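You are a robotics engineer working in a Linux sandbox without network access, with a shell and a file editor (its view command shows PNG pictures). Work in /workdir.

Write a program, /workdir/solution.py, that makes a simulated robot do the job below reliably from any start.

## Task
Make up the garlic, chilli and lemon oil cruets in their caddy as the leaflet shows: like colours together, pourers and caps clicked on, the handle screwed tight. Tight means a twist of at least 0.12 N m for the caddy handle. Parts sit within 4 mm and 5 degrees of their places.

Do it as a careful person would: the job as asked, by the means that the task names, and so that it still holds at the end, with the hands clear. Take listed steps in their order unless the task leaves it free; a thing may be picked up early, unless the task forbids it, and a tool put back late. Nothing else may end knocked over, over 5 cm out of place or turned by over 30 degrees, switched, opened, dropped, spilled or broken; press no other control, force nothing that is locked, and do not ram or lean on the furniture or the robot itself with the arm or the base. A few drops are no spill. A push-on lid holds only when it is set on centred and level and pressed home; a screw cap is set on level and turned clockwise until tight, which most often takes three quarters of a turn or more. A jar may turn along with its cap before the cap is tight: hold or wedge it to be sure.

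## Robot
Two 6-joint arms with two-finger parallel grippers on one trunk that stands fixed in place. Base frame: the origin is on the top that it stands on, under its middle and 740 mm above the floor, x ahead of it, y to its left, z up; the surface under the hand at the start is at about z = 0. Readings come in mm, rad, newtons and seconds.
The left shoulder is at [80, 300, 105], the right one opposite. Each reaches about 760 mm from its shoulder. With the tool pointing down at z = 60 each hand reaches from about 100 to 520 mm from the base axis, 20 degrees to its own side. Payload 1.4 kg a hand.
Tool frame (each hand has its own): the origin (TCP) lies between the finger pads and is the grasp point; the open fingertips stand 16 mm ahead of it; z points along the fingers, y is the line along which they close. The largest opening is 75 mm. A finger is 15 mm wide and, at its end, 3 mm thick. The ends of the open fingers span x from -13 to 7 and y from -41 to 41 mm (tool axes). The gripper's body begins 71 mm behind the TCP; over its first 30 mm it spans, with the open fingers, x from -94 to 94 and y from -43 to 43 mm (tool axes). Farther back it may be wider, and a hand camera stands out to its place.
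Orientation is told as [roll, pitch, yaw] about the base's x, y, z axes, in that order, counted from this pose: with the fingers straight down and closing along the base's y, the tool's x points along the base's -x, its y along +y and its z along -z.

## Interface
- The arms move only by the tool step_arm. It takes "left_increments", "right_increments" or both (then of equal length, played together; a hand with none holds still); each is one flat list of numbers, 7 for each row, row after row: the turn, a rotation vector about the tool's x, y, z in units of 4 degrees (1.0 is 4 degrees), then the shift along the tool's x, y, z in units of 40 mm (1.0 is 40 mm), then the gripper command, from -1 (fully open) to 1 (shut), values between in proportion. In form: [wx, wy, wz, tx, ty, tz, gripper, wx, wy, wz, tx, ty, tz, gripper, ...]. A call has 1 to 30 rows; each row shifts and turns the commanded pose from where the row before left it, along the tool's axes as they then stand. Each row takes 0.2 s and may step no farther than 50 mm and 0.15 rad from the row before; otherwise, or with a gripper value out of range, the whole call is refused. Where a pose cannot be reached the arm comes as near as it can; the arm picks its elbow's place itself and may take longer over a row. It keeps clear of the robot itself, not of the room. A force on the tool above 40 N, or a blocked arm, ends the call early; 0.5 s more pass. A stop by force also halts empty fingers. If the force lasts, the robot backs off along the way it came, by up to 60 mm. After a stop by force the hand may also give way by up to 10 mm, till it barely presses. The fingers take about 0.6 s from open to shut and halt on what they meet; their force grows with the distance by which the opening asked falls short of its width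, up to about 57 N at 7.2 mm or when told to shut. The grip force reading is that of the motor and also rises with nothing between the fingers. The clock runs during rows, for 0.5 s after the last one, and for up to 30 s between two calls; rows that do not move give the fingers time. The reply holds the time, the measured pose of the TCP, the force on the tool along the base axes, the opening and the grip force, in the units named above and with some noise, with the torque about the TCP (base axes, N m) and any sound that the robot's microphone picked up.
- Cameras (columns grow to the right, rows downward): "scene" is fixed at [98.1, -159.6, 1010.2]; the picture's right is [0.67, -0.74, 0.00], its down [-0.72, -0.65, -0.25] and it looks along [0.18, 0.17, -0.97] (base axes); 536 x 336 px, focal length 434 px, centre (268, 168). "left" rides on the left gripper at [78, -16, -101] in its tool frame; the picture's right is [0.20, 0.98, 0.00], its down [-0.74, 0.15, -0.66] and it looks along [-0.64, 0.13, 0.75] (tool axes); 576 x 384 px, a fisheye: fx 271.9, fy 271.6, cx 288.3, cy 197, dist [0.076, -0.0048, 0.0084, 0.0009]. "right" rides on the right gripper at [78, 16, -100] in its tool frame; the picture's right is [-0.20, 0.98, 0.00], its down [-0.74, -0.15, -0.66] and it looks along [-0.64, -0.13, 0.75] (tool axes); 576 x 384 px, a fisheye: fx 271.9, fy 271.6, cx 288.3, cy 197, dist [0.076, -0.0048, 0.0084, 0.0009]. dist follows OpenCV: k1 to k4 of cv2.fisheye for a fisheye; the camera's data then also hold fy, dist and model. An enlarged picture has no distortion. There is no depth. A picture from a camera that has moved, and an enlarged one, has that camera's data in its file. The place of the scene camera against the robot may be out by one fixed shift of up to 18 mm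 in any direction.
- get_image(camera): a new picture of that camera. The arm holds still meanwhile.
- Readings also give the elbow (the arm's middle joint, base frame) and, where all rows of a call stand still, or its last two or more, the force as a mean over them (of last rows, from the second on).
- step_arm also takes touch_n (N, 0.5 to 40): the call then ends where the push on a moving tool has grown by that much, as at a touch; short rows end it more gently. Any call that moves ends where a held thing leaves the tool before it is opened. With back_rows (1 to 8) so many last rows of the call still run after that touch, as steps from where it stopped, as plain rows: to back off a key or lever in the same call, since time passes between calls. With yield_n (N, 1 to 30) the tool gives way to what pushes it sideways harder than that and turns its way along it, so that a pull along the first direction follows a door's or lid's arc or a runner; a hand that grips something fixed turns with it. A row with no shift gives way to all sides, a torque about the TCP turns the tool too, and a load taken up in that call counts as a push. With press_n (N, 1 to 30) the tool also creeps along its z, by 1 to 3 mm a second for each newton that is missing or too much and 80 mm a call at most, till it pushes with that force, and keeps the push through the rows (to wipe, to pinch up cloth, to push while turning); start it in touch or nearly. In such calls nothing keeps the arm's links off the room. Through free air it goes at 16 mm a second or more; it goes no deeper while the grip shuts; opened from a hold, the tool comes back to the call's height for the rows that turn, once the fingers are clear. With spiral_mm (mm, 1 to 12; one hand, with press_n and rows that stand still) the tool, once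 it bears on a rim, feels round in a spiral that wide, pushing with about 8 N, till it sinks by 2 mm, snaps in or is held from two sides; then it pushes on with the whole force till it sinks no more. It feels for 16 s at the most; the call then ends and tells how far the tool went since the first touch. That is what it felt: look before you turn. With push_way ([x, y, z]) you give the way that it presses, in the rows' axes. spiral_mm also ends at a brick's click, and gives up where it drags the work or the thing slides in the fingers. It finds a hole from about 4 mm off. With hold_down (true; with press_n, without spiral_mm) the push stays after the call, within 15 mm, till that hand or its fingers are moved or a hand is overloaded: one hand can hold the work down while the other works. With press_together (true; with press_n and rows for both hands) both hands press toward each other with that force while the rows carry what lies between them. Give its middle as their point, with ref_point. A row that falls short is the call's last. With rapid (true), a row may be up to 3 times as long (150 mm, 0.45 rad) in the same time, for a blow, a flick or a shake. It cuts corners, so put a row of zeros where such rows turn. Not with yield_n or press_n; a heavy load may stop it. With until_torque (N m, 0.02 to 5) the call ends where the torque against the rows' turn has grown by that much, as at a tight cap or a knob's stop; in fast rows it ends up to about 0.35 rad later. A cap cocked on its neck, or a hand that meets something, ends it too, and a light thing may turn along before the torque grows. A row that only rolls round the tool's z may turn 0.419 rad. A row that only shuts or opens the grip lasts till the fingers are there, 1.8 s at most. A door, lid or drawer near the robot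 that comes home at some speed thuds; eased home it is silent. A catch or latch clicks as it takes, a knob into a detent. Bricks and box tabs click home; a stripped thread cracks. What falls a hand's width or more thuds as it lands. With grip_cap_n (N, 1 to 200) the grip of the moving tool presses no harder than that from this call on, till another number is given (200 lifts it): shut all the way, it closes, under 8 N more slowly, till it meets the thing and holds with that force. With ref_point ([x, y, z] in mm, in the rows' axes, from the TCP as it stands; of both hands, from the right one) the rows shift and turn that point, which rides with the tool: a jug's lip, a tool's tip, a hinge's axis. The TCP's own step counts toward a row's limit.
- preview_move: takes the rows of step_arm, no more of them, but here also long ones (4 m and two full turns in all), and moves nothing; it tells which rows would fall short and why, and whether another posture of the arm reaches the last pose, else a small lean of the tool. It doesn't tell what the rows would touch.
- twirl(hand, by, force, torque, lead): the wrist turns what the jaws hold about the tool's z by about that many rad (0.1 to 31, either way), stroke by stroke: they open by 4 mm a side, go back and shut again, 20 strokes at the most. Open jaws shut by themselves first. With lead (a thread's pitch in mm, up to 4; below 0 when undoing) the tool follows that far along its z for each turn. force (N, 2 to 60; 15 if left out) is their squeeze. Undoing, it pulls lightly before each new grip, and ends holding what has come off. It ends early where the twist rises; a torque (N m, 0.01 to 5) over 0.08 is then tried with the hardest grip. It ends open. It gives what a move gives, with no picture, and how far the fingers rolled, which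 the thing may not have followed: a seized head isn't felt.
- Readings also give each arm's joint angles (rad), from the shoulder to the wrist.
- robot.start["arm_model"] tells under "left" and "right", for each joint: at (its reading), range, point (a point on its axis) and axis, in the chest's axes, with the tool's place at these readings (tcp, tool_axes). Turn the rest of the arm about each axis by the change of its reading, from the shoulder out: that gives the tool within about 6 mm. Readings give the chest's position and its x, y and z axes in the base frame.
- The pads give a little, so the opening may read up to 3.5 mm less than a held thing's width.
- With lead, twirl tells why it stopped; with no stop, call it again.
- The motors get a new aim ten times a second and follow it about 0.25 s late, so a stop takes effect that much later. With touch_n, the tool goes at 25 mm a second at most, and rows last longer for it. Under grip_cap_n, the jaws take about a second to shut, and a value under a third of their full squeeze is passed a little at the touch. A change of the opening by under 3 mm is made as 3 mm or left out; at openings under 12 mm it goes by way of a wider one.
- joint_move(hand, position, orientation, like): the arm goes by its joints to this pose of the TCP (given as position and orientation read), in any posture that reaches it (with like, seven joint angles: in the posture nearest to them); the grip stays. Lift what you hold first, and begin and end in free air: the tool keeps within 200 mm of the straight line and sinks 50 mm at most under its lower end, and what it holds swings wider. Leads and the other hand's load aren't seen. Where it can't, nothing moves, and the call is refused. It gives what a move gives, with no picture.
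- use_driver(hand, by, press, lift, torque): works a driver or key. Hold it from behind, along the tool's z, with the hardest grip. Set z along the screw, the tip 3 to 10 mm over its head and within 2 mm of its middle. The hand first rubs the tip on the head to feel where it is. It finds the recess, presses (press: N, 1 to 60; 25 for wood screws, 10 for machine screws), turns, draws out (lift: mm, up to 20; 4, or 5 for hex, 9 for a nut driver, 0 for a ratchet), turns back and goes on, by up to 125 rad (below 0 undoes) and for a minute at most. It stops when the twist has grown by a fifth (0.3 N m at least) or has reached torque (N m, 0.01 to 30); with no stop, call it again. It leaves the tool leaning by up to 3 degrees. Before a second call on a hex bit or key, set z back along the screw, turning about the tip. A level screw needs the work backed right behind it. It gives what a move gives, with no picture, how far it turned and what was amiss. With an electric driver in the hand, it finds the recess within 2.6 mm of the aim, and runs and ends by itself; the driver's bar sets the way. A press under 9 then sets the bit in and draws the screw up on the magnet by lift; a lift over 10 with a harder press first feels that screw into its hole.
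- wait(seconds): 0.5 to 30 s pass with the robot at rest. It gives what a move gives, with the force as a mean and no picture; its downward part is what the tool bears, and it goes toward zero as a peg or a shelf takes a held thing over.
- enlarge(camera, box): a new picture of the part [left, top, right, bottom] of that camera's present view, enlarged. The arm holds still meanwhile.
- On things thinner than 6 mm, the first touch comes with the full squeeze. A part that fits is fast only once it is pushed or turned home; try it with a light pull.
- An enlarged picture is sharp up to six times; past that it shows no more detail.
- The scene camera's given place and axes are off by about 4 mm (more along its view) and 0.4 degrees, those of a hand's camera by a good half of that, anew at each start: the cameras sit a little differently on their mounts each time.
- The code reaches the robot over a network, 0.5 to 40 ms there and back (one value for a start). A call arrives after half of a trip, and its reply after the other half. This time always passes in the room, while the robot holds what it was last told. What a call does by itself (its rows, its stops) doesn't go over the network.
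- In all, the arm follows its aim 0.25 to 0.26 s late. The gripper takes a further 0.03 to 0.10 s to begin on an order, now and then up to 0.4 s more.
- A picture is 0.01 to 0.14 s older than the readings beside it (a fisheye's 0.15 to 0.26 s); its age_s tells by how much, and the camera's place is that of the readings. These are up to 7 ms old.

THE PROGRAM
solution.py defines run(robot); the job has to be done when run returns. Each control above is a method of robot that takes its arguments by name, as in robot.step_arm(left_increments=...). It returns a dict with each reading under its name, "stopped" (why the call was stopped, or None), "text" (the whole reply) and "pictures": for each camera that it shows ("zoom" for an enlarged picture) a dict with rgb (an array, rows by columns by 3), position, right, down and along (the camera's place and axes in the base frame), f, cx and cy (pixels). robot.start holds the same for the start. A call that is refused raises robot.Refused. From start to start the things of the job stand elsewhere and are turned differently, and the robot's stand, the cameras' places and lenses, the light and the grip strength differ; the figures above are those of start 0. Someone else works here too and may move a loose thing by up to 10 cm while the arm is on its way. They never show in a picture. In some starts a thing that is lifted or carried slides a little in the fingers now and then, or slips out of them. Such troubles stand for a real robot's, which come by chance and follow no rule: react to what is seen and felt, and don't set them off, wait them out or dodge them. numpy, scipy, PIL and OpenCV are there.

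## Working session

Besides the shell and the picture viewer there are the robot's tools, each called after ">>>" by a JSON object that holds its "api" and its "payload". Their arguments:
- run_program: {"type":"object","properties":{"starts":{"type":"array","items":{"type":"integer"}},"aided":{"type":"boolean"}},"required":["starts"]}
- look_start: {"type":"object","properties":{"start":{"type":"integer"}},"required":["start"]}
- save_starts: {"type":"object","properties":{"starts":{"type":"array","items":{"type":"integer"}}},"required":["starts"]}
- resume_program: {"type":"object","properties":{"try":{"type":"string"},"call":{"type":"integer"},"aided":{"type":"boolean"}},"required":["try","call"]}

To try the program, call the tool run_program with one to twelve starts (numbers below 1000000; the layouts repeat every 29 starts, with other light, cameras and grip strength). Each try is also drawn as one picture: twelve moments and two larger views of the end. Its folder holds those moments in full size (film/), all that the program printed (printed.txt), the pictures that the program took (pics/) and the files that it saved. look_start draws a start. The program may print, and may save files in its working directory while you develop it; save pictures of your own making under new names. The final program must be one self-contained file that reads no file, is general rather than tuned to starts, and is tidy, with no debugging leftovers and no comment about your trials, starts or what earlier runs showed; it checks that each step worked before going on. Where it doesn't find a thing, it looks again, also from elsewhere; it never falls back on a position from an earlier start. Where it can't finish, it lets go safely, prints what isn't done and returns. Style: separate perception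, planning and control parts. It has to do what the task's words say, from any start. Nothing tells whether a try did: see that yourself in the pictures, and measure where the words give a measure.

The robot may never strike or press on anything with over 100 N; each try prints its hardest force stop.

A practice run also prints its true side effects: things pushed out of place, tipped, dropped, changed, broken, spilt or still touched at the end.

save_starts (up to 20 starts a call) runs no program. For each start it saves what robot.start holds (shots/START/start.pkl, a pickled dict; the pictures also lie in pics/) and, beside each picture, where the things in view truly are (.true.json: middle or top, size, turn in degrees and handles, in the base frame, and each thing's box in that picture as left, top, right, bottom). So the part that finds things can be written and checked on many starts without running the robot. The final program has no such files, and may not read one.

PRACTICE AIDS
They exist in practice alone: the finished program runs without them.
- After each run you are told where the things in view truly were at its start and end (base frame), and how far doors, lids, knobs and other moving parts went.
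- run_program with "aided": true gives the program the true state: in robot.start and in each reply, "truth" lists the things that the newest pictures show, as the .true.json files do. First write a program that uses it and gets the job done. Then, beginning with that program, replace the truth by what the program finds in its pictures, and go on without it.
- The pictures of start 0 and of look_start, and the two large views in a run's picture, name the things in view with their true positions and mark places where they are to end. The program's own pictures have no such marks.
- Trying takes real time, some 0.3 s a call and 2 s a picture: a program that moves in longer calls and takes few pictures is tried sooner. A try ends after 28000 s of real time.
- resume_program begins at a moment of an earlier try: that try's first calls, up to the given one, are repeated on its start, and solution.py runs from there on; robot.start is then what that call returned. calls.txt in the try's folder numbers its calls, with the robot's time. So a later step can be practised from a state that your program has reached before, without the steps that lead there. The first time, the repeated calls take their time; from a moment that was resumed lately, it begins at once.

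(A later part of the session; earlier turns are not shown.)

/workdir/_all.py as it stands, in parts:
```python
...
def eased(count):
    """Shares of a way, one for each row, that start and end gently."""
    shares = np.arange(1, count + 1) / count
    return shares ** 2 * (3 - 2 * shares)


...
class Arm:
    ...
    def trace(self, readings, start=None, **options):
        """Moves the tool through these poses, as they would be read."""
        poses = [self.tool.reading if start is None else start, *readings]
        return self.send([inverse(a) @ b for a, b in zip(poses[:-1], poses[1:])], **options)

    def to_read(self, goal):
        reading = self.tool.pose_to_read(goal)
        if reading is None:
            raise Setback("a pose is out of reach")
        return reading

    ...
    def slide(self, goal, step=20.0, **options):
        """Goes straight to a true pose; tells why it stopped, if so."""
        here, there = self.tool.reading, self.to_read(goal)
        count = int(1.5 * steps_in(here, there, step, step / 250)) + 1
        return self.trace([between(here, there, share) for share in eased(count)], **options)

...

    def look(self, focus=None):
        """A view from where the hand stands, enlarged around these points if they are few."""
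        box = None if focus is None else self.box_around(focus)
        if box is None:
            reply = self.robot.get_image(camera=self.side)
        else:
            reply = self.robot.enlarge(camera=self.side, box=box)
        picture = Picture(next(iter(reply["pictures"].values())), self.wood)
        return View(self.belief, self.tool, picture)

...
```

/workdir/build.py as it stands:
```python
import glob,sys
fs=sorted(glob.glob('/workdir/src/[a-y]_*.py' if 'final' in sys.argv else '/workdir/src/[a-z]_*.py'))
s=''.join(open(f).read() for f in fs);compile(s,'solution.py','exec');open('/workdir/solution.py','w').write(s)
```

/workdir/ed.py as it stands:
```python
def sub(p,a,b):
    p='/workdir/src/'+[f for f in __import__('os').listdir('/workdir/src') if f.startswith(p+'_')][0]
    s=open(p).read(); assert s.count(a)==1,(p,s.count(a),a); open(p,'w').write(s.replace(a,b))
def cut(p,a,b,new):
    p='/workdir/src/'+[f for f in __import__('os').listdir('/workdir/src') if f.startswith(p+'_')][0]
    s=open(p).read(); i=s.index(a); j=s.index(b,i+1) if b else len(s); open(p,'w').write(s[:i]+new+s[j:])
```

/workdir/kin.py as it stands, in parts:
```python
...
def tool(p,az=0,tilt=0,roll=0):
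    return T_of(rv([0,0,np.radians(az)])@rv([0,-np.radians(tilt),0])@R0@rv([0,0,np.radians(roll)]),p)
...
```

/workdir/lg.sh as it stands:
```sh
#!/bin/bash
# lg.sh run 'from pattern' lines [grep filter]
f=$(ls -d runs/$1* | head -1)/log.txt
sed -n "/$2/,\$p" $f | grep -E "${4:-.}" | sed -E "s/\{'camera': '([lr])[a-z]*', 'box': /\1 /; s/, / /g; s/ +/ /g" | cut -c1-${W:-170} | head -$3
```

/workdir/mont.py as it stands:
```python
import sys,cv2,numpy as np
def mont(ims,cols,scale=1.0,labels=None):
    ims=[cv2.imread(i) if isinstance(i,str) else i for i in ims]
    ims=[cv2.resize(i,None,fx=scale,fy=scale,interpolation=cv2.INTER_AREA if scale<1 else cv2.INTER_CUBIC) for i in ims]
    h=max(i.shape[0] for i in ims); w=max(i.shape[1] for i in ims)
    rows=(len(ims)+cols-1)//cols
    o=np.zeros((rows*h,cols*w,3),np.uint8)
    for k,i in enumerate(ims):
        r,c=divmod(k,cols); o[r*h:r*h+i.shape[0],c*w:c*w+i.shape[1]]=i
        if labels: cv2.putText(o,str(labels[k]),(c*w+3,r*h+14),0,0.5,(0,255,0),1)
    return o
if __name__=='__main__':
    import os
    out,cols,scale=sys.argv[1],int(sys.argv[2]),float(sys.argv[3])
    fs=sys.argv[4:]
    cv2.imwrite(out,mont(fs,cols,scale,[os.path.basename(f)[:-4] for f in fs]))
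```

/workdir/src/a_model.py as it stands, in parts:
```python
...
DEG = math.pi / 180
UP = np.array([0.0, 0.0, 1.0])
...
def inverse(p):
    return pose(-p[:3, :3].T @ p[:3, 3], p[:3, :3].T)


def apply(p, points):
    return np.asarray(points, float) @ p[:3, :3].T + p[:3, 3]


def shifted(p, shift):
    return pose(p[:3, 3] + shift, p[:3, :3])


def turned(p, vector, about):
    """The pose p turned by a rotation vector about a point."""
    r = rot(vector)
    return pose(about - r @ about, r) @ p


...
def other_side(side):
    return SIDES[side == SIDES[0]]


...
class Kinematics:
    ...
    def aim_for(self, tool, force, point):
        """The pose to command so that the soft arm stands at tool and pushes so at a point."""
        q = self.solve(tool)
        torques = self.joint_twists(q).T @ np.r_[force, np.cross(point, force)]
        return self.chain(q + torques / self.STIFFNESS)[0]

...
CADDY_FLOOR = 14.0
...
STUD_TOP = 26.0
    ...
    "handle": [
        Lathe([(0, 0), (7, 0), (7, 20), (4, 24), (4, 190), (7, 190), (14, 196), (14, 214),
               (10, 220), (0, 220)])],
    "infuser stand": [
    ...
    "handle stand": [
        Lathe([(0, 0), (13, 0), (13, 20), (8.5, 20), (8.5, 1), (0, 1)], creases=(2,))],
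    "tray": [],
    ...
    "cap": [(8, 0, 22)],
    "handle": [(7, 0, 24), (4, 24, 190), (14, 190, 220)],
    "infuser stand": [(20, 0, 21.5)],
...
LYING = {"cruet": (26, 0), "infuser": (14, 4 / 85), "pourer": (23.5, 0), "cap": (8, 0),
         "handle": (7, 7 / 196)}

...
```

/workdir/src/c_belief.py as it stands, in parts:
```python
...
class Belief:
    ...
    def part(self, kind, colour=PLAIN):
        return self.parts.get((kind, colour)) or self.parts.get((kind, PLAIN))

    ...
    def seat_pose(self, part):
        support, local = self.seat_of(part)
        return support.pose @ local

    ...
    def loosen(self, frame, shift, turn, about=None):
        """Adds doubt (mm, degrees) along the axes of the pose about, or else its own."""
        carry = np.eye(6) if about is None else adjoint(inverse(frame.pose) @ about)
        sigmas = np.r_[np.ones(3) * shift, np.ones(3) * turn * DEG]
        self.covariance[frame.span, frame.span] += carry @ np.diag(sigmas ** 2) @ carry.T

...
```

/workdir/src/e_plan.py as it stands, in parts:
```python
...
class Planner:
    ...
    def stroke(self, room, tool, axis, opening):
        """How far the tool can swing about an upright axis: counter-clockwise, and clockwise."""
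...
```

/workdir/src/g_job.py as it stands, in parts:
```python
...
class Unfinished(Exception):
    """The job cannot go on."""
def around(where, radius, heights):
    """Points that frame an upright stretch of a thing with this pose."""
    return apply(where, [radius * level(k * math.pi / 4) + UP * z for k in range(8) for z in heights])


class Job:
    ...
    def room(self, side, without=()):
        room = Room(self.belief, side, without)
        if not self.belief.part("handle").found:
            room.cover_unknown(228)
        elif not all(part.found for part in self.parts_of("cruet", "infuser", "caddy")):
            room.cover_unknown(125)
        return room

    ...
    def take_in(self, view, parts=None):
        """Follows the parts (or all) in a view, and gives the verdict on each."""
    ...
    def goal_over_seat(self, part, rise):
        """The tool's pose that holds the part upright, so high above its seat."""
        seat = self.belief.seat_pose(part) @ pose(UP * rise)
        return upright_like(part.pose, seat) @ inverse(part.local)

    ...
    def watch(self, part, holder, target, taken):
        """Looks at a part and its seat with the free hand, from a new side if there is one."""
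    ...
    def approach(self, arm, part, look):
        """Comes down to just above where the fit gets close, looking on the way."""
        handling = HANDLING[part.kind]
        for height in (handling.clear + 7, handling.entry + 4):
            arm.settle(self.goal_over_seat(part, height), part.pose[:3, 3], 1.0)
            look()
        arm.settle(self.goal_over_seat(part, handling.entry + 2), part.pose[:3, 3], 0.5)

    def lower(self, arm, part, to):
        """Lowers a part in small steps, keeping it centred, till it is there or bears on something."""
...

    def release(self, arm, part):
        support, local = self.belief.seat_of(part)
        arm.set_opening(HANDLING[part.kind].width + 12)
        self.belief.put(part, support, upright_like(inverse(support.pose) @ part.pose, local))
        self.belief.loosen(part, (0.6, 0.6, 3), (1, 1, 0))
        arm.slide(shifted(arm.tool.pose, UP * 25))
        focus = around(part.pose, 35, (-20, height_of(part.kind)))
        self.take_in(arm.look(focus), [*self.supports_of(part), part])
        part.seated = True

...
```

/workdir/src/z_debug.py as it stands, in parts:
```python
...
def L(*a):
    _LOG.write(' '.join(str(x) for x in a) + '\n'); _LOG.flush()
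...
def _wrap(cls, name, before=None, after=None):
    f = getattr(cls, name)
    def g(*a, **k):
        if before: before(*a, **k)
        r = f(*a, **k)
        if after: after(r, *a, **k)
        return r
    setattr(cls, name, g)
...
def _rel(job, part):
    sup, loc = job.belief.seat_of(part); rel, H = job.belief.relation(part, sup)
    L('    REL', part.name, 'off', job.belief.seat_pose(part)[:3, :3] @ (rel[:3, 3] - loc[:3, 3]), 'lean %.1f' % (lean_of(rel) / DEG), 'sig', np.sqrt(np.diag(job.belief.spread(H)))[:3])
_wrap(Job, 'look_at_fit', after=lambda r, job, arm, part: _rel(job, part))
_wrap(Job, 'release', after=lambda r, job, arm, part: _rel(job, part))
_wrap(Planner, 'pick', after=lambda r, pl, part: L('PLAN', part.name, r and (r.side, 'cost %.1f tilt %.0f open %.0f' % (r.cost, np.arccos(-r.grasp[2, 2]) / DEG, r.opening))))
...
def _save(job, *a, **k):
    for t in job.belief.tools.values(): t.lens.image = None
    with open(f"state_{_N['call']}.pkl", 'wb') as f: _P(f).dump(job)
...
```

>>> {"api": "resume_program", "payload": {"try": "017_start1", "call": 359, "aided": true}}

```text
start 1: the program ran to its end; ended at 501 s after 25 calls; force stops 0; side effects: oc handle is still touched; picture: runs/018_start1/film.png
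truly, at the start (base frame, mm): cruet caddy middle [251.0, 138.0, 15.0], turned -3.0 degrees; garlic oil cruet middle [258.0, 337.0, 62.0], turned -90.0 degrees; garlic infuser middle [390.0, -180.0, 54.0], turned -90.0 degrees; chilli oil cruet middle [370.0, 337.0, 62.0], turned -90.0 degrees; chilli infuser middle [390.0, -30.0, 54.0], turned -90.0 degrees; lemon oil cruet middle [280.0, 435.0, 62.0], turned -90.0 degrees; lemon infuser middle [390.0, -105.0, 54.0], turned -90.0 degrees; white pourer middle [312.0, -105.0, 33.0], turned -90.0 degrees; white spout cap middle [246.0, -35.0, 15.0], turned -90.0 degrees; red pourer middle [312.0, -183.0, 33.0], turned -90.0 degrees; red spout cap middle [246.0, -105.0, 15.0], turned -90.0 degrees; yellow pourer middle [312.0, -27.0, 33.0], turned -90.0 degrees; yellow spout cap middle [248.0, -149.0, 12.0], turned -61.0 degrees; caddy handle middle [385.0, 435.0, 114.0], turned -90.0 degrees; cruet tray middle [320.0, 385.0, 13.0], turned -90.0 degrees; pourer tray middle [320.0, -105.0, 13.0], turned -90.0 degrees
truly, at the end (base frame, mm): cruet caddy middle [251.0, 138.0, 15.0], turned -3.0 degrees; garlic oil cruet middle [253.0, 190.0, 72.0], turned -154.0 degrees; garlic infuser middle [254.0, 190.0, 94.0], turned -48.0 degrees; chilli oil cruet middle [205.0, 114.0, 72.0], turned -140.0 degrees; chilli infuser middle [204.0, 115.0, 94.0], turned -94.0 degrees; lemon oil cruet middle [295.0, 109.0, 72.0], turned -154.0 degrees; lemon infuser middle [296.0, 109.0, 94.0], turned -79.0 degrees; white pourer middle [253.0, 190.0, 147.0], turned -64.0 degrees; white spout cap middle [253.0, 190.0, 171.0], turned -62.0 degrees; red pourer middle [205.0, 114.0, 147.0], turned -81.0 degrees; red spout cap middle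 [205.0, 114.0, 171.0], turned -79.0 degrees; yellow pourer middle [295.0, 109.0, 147.0], turned -63.0 degrees; yellow spout cap middle [251.0, -150.0, 11.0], turned -24.0 degrees; caddy handle middle [246.0, 387.0, 193.0], turned -94.0 degrees; cruet tray middle [320.0, 385.0, 13.0], turned -90.0 degrees; dishcloth middle [114.0, -603.0, 13.0], its own corners [[255.0, -570.0, 1.0], [194.0, -715.0, 1.0], [-2.0, -598.0, 1.0], [50.0, -442.0, 1.0]], 41% lying open
calls 384 pics 11 cpu 13
```

```bash
cd /workdir && ./lg.sh 018 "== make" 60 "PLAN|==|REL|handle|caddy|#|PRINT" | tail -32
```

```text
#371 PIC 4 {'camera': 'left'}
 handle seen m0.95 t1.00 s0 v0.60; d [ 0.3 -0.13 0.08] at [239.5 35.1 150.1] lean 1.2 true [245. 36. 150.] 1
#372 step r n=15 t=472.4 p=[262.3 -130.3 147.0] F=[0.7 0.3 0.1] M=[0.0 0.0 -0.01] w=75.0 
#373 PIC 5 {'camera': 'right'}
 caddy seen m0.69 t0.76 s1 v0.68; m0.69 t0.74 s1 v0.68; d [-1.48 1.3 2.26] at [245.1 137. 15.2] lean 0.1 true [251. 138. 15.] 0
 handle seen m0.61 t1.00 s0 v0.80; m0.64 t1.00 s0 v0.80; d [-0.47 0.34 0.2 ] at [239.3 35.4 149.7] lean 1.3 true [245. 36. 150.] 1
#374 PIC 6 r [387 20 497 130]}
 caddy seen m0.59 t0.67 s0 v0.61; m0.62 t0.68 s0 v0.61; d [ 0.02 -0.07 -0.04] at [245. 136.9 15.1] lean 0.1 true [251. 138. 15.] 0
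 handle seen m0.73 t1.00 s0 v0.45; d [ 0.04 -0.05 -0.01] at [239.4 35.4 149.6] lean 1.3 true [245. 36. 150.] 1
 REL handle off [ -5.48 -99.03 25.54] lean 1.4 sig [0.38 0.26 0.42]
#375 PIC 7 r [435 181 575 321]}
 handle seen m0.96 t1.00 s2 v0.36; d [-0.06 -0.2 0.6 ] at [239.3 35.3 150.1] lean 1.3 true [245. 36. 150.] 1
#376 step l n=9 t=476.0 p=[248.1 136.4 260.1] F=[0.3 -0.8 0.5] M=[0.02 0.02 0.03] w=26.9 
#377 step r n=9 t=479.9 p=[299.4 25.8 138.8] F=[2.5 2.4 2.0] M=[0.0 0.07 0.01] w=75.0 
#378 PIC 8 {'camera': 'right'}
 caddy seen m0.70 t0.42 s1 v0.62; m0.69 t0.41 s1 v0.62; d [-1.96 1.85 8.8 ] at [245.2 137.1 15.1] lean 0.1 true [251. 138. 15.] 0
 handle seen m0.74 t1.00 s0 v0.79; d [-0.16 -0.55 0.08] at [245.6 134.8 154.6] lean 0.3 true [250. 136. 154.] 0
#379 PIC 9 r [337 55 453 171]}
 caddy seen m0.75 t0.73 s0 v0.35; d [-0.07 0.04 0.01] at [245.4 137.3 15.1] lean 0.1 true [251. 138. 15.] 0
 handle seen m0.65 t1.00 s0 v0.37; m0.66 t1.00 s0 v0.37; d [-0.02 -0.57 -0.03] at [245.6 134.2 154.6] lean 0.4 true [250. 136. 154.] 0
 REL handle off [-0.12 -3.73 30.49] lean 0.3 sig [0.6 0.18 0.5 ]
#380 step r n=26 t=488.9 p=[247.7 45.8 180.4] F=[-2.4 -1.3 -1.5] M=[-0.05 -0.08 -0.06] w=75.0 
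#381 PIC 10 {'camera': 'right'}
 caddy seen m0.67 t0.77 s1 v0.60; m0.72 t0.75 s0 v0.59; d [ 0.35 -1.35 -0.12] at [245.5 137.4 15.1] lean 0.1 true [251. 138. 15.] 0
 handle seen m0.66 t1.00 s2 v0.80; m0.73 t1.00 s0 v0.80; d [-0.14 0.44 -0.05] at [245.7 135. 154.5] lean 0.4 true [250. 137. 154.] 0
#382 PIC 11 r [209 57 319 167]}
 caddy seen m0.80 t0.70 s1 v0.29; d [ 0.12 -0.02 -0.01] at [245.6 137.6 15.2] lean 0.1 true [251. 138. 15.] 0
 handle seen m0.61 t1.00 s3 v0.43; m0.69 t1.00 s0 v0.43; d [-0.08 0.24 -0.24] at [245.6 135.2 154.2] lean 0.4 true [250. 137. 154.] 0
 REL handle off [-0.39 -2.87 30. ] lean 0.3 sig [0.36 0.23 0.36]
#383 step l n=25 t=496.2 p=[233.2 386.3 298.5] F=[0.2 -1.6 -3.3] M=[0.04 -0.07 0.09] w=26.9 
#384 step r n=21 t=501.1 p=[237.5 -385.2 300.5] F=[0.6 0.3 0.1] M=[0.04 0.03 -0.02] w=75.0 
PRINT calls 384 pics 11 cpu 13
```

```bash
cd /workdir && python3 mont.py view/a.png 3 0.55 runs/018_start1/ov/006.jpg runs/018_start1/ov/009.jpg runs/018_start1/ov/011.jpg; cp view/a.png view/b.png; python3 unroll.py 018 "6,handle,16,-8,45,10,0" "9,handle,16,-8,45,10,0" "11,handle,16,-8,45,10,0" "11,caddy,12,5,40,14,0"
```

```text
(no output)
```

View /workdir/view/b.png

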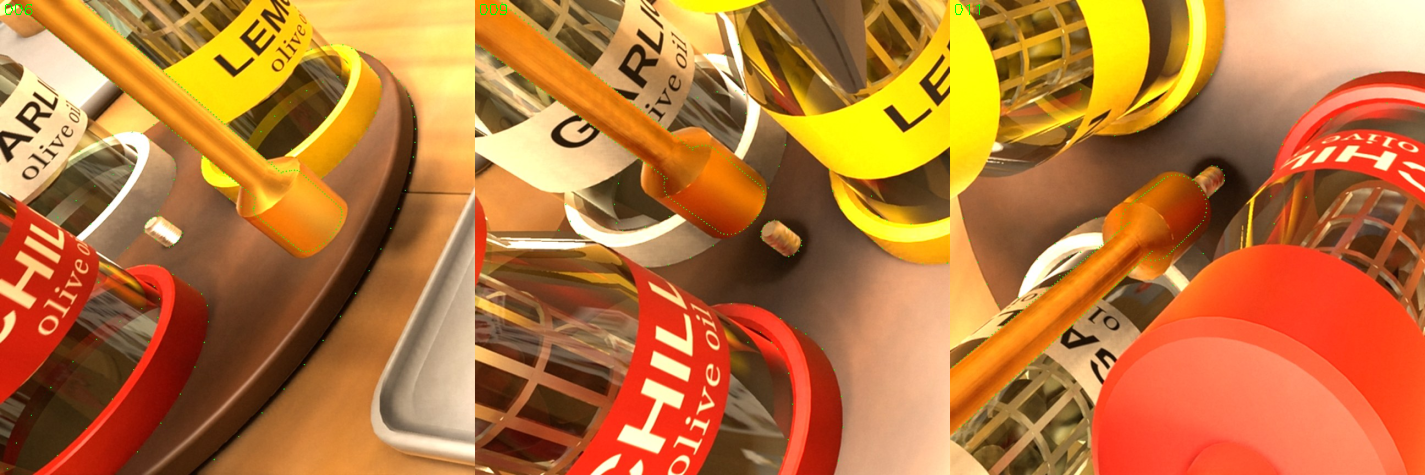

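View /workdir/view/a.png

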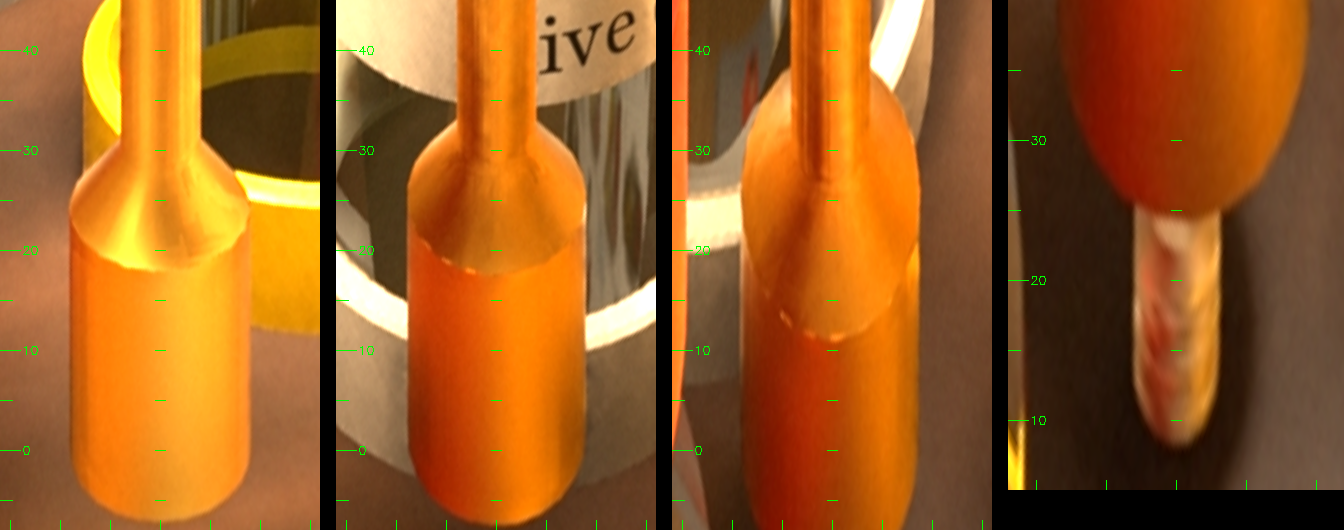

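```bash
cd /workdir && python3 - <<'E'
from ed import *
sub('a','''[(0, 0), (7, 0), (7, 20), (4, 24), (4, 190), (7, 190), (14, 196), (14, 214),
               (10, 220), (0, 220)])],''','''[(0, 0), (9, 0), (9, 24), (4, 30), (4, 190), (7, 190), (14, 196), (14, 214),
               (10, 220), (0, 220)], creases=(2,))],''')
sub('a','[(7, 0, 24), (4, 24, 190)','[(9, 0, 30), (4, 30, 190)')
sub('a','(8.5, 20), (8.5, 1)','(10, 20), (10, 1)')
sub('a','"handle": (7, 7 / 196)','"handle": (9, 5 / 196)')
sub('f','''    def look(self''','''    def swing(self, axis, angle, push=0.0, pace=0.09, **options):
        """Turns the tool about an upright axis through a point, pushing down on it meanwhile."""
        point = apply(self.tool.reading @ inverse(self.tool.pose), axis)
        shares = np.r_[0, eased(int(1.5 * abs(angle) / pace) + 1), 1]
        readings = [self.to_read(turned(self.tool.pose, UP * angle * share, axis)) for share in shares]
        aims = [self.tool.kinematics.aim_for(reading, -push * UP, point) for reading in readings[:-1]]
        return self.trace([*aims, readings[-1]], **options)

    def look(self''')
sub('g','''    def release(self''','''    def look_at_stud(self, arm, part, taken):
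        caddy = self.belief.caddy
        eye = self.watch(part, arm, apply(caddy.pose, UP * STUD_TOP), taken)
        self.belief.loosen(part, (0.15, 0.02, 0.15), (0.05, 0.3, 0.05), arm.tool.pose)
        self.take_in(eye.look(around(caddy.pose, 30, (CADDY_FLOOR, 70))), [caddy, part])

    def release(self''')
sub('z',"_wrap(Job, 'release',","_wrap(Job, 'look_at_stud', after=lambda r, job, arm, part, t: _rel(job, part))\n_wrap(Job, 'release',")
E
cat > exp.py <<'E'
Job.ORDER=("handle",)
def _fit(job,arm,part):
    taken=[];B=job.belief
    job.watch(part,arm,apply(part.pose,UP*10),taken)
    arm.slide(job.goal_over_seat(part,30),step=15)
    axis=B.seat_pose(part)[:3,3]
    ccw,cw=job.planner.stroke(job.room(arm.side,[part]),job.goal_over_seat(part,6),axis,38);L('STROKE',ccw/DEG,cw/DEG)
    arm.swing(axis,ccw);taken=[]
    job.approach(arm,part,lambda:job.look_at_stud(arm,part,taken))
    eye=job.arms[other_side(arm.side)]
    def peek():
        job.belief.loosen(part, (0.15, 0.02, 0.15), (0.05, 0.3, 0.05), arm.tool.pose)
        job.take_in(eye.look(around(B.caddy.pose,30,(14,65))),[B.caddy,part]);_rel(job,part);L('YAW',_N['truth']['caddy handle']['yaw'],_N['truth']['cruet caddy']['yaw'])
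    peek()
    L('LOWER',job.lower(arm,part,0));peek();_save(job)
    for k in range(4):
        arm.swing(axis,-(ccw+cw)/4,4)
    peek()
    arm.slide(shifted(arm.tool.pose,UP*6));peek();_save(job)
    raise Unfinished('x')
Job.fit_handle=_fit
E
python3 build.py
```

```text
(no output)
```

>>> {"api": "resume_program", "payload": {"try": "017_start1", "call": 359, "aided": true}}

```text
start 1: the program ran to its end; ended at 515 s after 45 calls; force stops 0; side effects: oc handle is still touched; picture: runs/019_start1/film.png
truly, at the start (base frame, mm): cruet caddy middle [251.0, 138.0, 15.0], turned -3.0 degrees; garlic oil cruet middle [258.0, 337.0, 62.0], turned -90.0 degrees; garlic infuser middle [390.0, -180.0, 54.0], turned -90.0 degrees; chilli oil cruet middle [370.0, 337.0, 62.0], turned -90.0 degrees; chilli infuser middle [390.0, -30.0, 54.0], turned -90.0 degrees; lemon oil cruet middle [280.0, 435.0, 62.0], turned -90.0 degrees; lemon infuser middle [390.0, -105.0, 54.0], turned -90.0 degrees; white pourer middle [312.0, -105.0, 33.0], turned -90.0 degrees; white spout cap middle [246.0, -35.0, 15.0], turned -90.0 degrees; red pourer middle [312.0, -183.0, 33.0], turned -90.0 degrees; red spout cap middle [246.0, -105.0, 15.0], turned -90.0 degrees; yellow pourer middle [312.0, -27.0, 33.0], turned -90.0 degrees; yellow spout cap middle [248.0, -149.0, 12.0], turned -61.0 degrees; caddy handle middle [385.0, 435.0, 114.0], turned -90.0 degrees; cruet tray middle [320.0, 385.0, 13.0], turned -90.0 degrees; pourer tray middle [320.0, -105.0, 13.0], turned -90.0 degrees
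truly, at the end (base frame, mm): cruet caddy middle [251.0, 138.0, 15.0], turned -3.0 degrees; garlic oil cruet middle [253.0, 190.0, 72.0], turned -154.0 degrees; garlic infuser middle [254.0, 190.0, 94.0], turned -48.0 degrees; chilli oil cruet middle [205.0, 114.0, 72.0], turned -140.0 degrees; chilli infuser middle [204.0, 115.0, 94.0], turned -94.0 degrees; lemon oil cruet middle [295.0, 109.0, 72.0], turned -154.0 degrees; lemon infuser middle [296.0, 109.0, 94.0], turned -79.0 degrees; white pourer middle [253.0, 190.0, 147.0], turned -64.0 degrees; white spout cap middle [253.0, 190.0, 171.0], turned -62.0 degrees; red pourer middle [205.0, 114.0, 147.0], turned -81.0 degrees; red spout cap middle [205.0, 114.0, 171.0], turned -79.0 degrees; yellow pourer middle [295.0, 109.0, 147.0], turned -63.0 degrees; yellow spout cap middle [251.0, -150.0, 11.0], turned -24.0 degrees; caddy handle middle [251.0, 138.0, 128.0], turned 152.0 degrees; pourer tray middle [320.0, -105.0, 13.0], turned -90.0 degrees; cruet tray middle [320.0, 385.0, 13.0], turned -90.0 degrees
Not done: x
calls 404 pics 13 cpu 11
```

```bash
cd /workdir; ls; wc -l src/*.py; cat cfg.json; cat exp.py; ./lg.sh 019 "STROKE" 50 "STROKE|LOWER|YAW|REL|#"
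```

```text
__pycache__
_all.py
build.py
cal0.pkl
cal0.py
cal1.pkl
cal1.py
cal2.py
cfg.json
colstat.py
dev.py
ed.py
exp.py
fingercal.py
kin.py
lg.sh
mont.py
pics
rect.py
rig.py
runs
shots
showlog.py
solution.py
src
start0
t1.py
t2.py
t3.py
t4.py
t5.py
t6.py
traycal.py
truth.py
unroll.py
view
vis0.py
   334 src/a_model.py
   364 src/b_see.py
   250 src/c_belief.py
   226 src/d_eyes.py
   415 src/e_plan.py
   160 src/f_control.py
   357 src/g_job.py
   116 src/z_debug.py
  2222 total
{"resume":"017_start1","call":359}
Job.ORDER=("handle",)
def _fit(job,arm,part):
    taken=[];B=job.belief
    job.watch(part,arm,apply(part.pose,UP*10),taken)
    arm.slide(job.goal_over_seat(part,30),step=15)
    axis=B.seat_pose(part)[:3,3]
    ccw,cw=job.planner.stroke(job.room(arm.side,[part]),job.goal_over_seat(part,6),axis,38);L('STROKE',ccw/DEG,cw/DEG)
    arm.swing(axis,ccw);taken=[]
    job.approach(arm,part,lambda:job.look_at_stud(arm,part,taken))
    eye=job.arms[other_side(arm.side)]
    def peek():
        job.belief.loosen(part, (0.15, 0.02, 0.15), (0.05, 0.3, 0.05), arm.tool.pose)
        job.take_in(eye.look(around(B.caddy.pose,30,(14,65))),[B.caddy,part]);_rel(job,part);L('YAW',_N['truth']['caddy handle']['yaw'],_N['truth']['cruet caddy']['yaw'])
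    peek()
    L('LOWER',job.lower(arm,part,0));peek();_save(job)
    for k in range(4):
        arm.swing(axis,-(ccw+cw)/4,4)
    peek()
    arm.slide(shifted(arm.tool.pose,UP*6));peek();_save(job)
    raise Unfinished('x')
Job.fit_handle=_fit
STROKE 51.99999999999999 40.0
#374 step l n=19 t=478.3 p=[245.5 130.9 260.4] F=[-0.02 0.59 -2.01] M=[0.0 0.02 0.01] w=26.9 
#375 step l n=2 t=479.2 p=[243.6 133.7 252.0] F=[0.7 -0.5 1.0] M=[-0.02 0.01 0.0] w=26.9 
#376 step l n=2 t=480.1 p=[245.9 134.7 252.1] F=[-0.8 -0.6 -1.3] M=[-0.04 0.01 -0.01] w=26.9 
#377 step l n=2 t=481.1 p=[245.4 133.9 252.2] F=[0.6 0.2 0.0] M=[0.03 0.02 -0.01] w=26.9 
#378 step r n=9 t=484.8 p=[294.0 -16.8 129.7] F=[-0.7 -0.8 -2.1] M=[-0.01 -0.02 0.02] w=75.0 
#379 PIC 6 {'camera': 'right'}
#380 PIC 7 r [348 0 472 124]}
 REL handle off [ 0.21 -0.87 23.15] lean 0.5 sig [0.4 0.98 0.96]
#381 step l n=2 t=486.7 p=[244.6 134.7 246.1] F=[1.0 -1.0 0.5] M=[0.0 0.03 0.0] w=26.9 
#382 step r n=13 t=491.3 p=[248.3 45.9 181.6] F=[1.2 0.6 0.9] M=[-0.02 -0.02 0.01] w=75.0 
#383 PIC 8 {'camera': 'right'}
#384 PIC 9 r [209 54 319 164]}
 REL handle off [-0.72 -0.4 17.01] lean 0.5 sig [0.13 0.4 0.57]
#385 step l n=2 t=493.4 p=[245.8 134.7 243.8] F=[-0.7 -0.8 0.5] M=[0.02 0.0 0.01] w=26.9 
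#386 step l n=2 t=494.3 p=[245.6 135.7 244.0] F=[-0.3 -0.9 0.6] M=[0.03 -0.02 -0.02] w=26.9 
#387 step l n=2 t=495.3 p=[245.2 134.9 243.7] F=[0.9 0.3 -1.1] M=[0.01 0.01 -0.05] w=26.9 
#388 step l n=2 t=496.2 p=[245.0 134.9 244.0] F=[0.7 -0.3 -0.4] M=[-0.01 0.01 -0.01] w=26.9 
#389 PIC 10 r [208 56 318 166]}
 REL handle off [ 0.23 -0.39 15.01] lean 0.6 sig [0.14 0.46 0.71]
YAW -117.0 -3.0
#390 step l n=2 t=497.4 p=[243.8 134.1 241.9] F=[1.0 0.4 0.0] M=[-0.03 0.0 -0.01] w=26.9 
#391 step l n=2 t=498.3 p=[244.1 132.9 235.8] F=[0.1 -0.7 -1.0] M=[0.01 0.04 0.0] w=26.9 
#392 step l n=2 t=499.3 p=[245.4 133.2 234.0] F=[0.0 -0.1 -0.8] M=[-0.21 0.19 0.0] w=26.9 
#393 step l n=2 t=500.2 p=[246.3 134.1 233.3] F=[0.2 -1.5 2.8] M=[0.15 0.07 -0.02] w=26.9 
#394 step l n=1 t=500.9 p=[245.3 133.4 232.8] F=[1.1 -1.4 5.4] M=[0.15 0.07 -0.05] w=26.9 
#395 step l n=1 t=501.7 p=[245.6 134.0 232.4] F=[0.0 -0.9 7.8] M=[0.32 0.0 -0.01] w=26.9 
#396 step l n=5 t=503.2 p=[245.9 133.1 233.3] F=[0.9 0.8 2.3] M=[0.01 0.07 -0.04] w=26.9 
LOWER 4.320825853999381
#397 PIC 11 r [208 56 318 166]}
 REL handle off [0.26 0.4 3.39] lean 0.2 sig [0.16 0.59 0.96]
YAW -117.0 -3.0
#398 step l n=10 t=506.1 p=[246.1 135.1 233.8] F=[0.5 0.1 2.9] M=[0.02 0.12 0.01] w=26.9 
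#399 step l n=10 t=508.6 p=[247.6 137.3 233.8] F=[-0.1 -0.2 1.0] M=[0.05 0.09 0.03] w=26.9 
#400 step l n=10 t=511.2 p=[249.2 137.9 233.3] F=[-1.0 1.1 0.9] M=[-0.2 -0.12 0.03] w=26.9 
#401 step l n=10 t=513.7 p=[251.6 139.6 232.5] F=[-2.9 0.1 -0.4] M=[0.01 0.18 0.01] w=26.9 
#402 PIC 12 r [208 56 318 166]}
 REL handle off [-0.08 -0.15 4.17] lean 0.4 sig [0.66 0.16 1.16]
YAW 153.0 -3.0
#403 step l n=2 t=514.9 p=[251.9 139.6 232.5] F=[-1.7 0.4 -3.6] M=[-0.13 -0.33 0.03] w=26.9 
#404 PIC 13 r [208 56 318 166]}
 REL handle off [-0.42 -0.54 5.11] lean 0.7 sig [0.64 0.16 1.11]
YAW 152.0 -3.0
```

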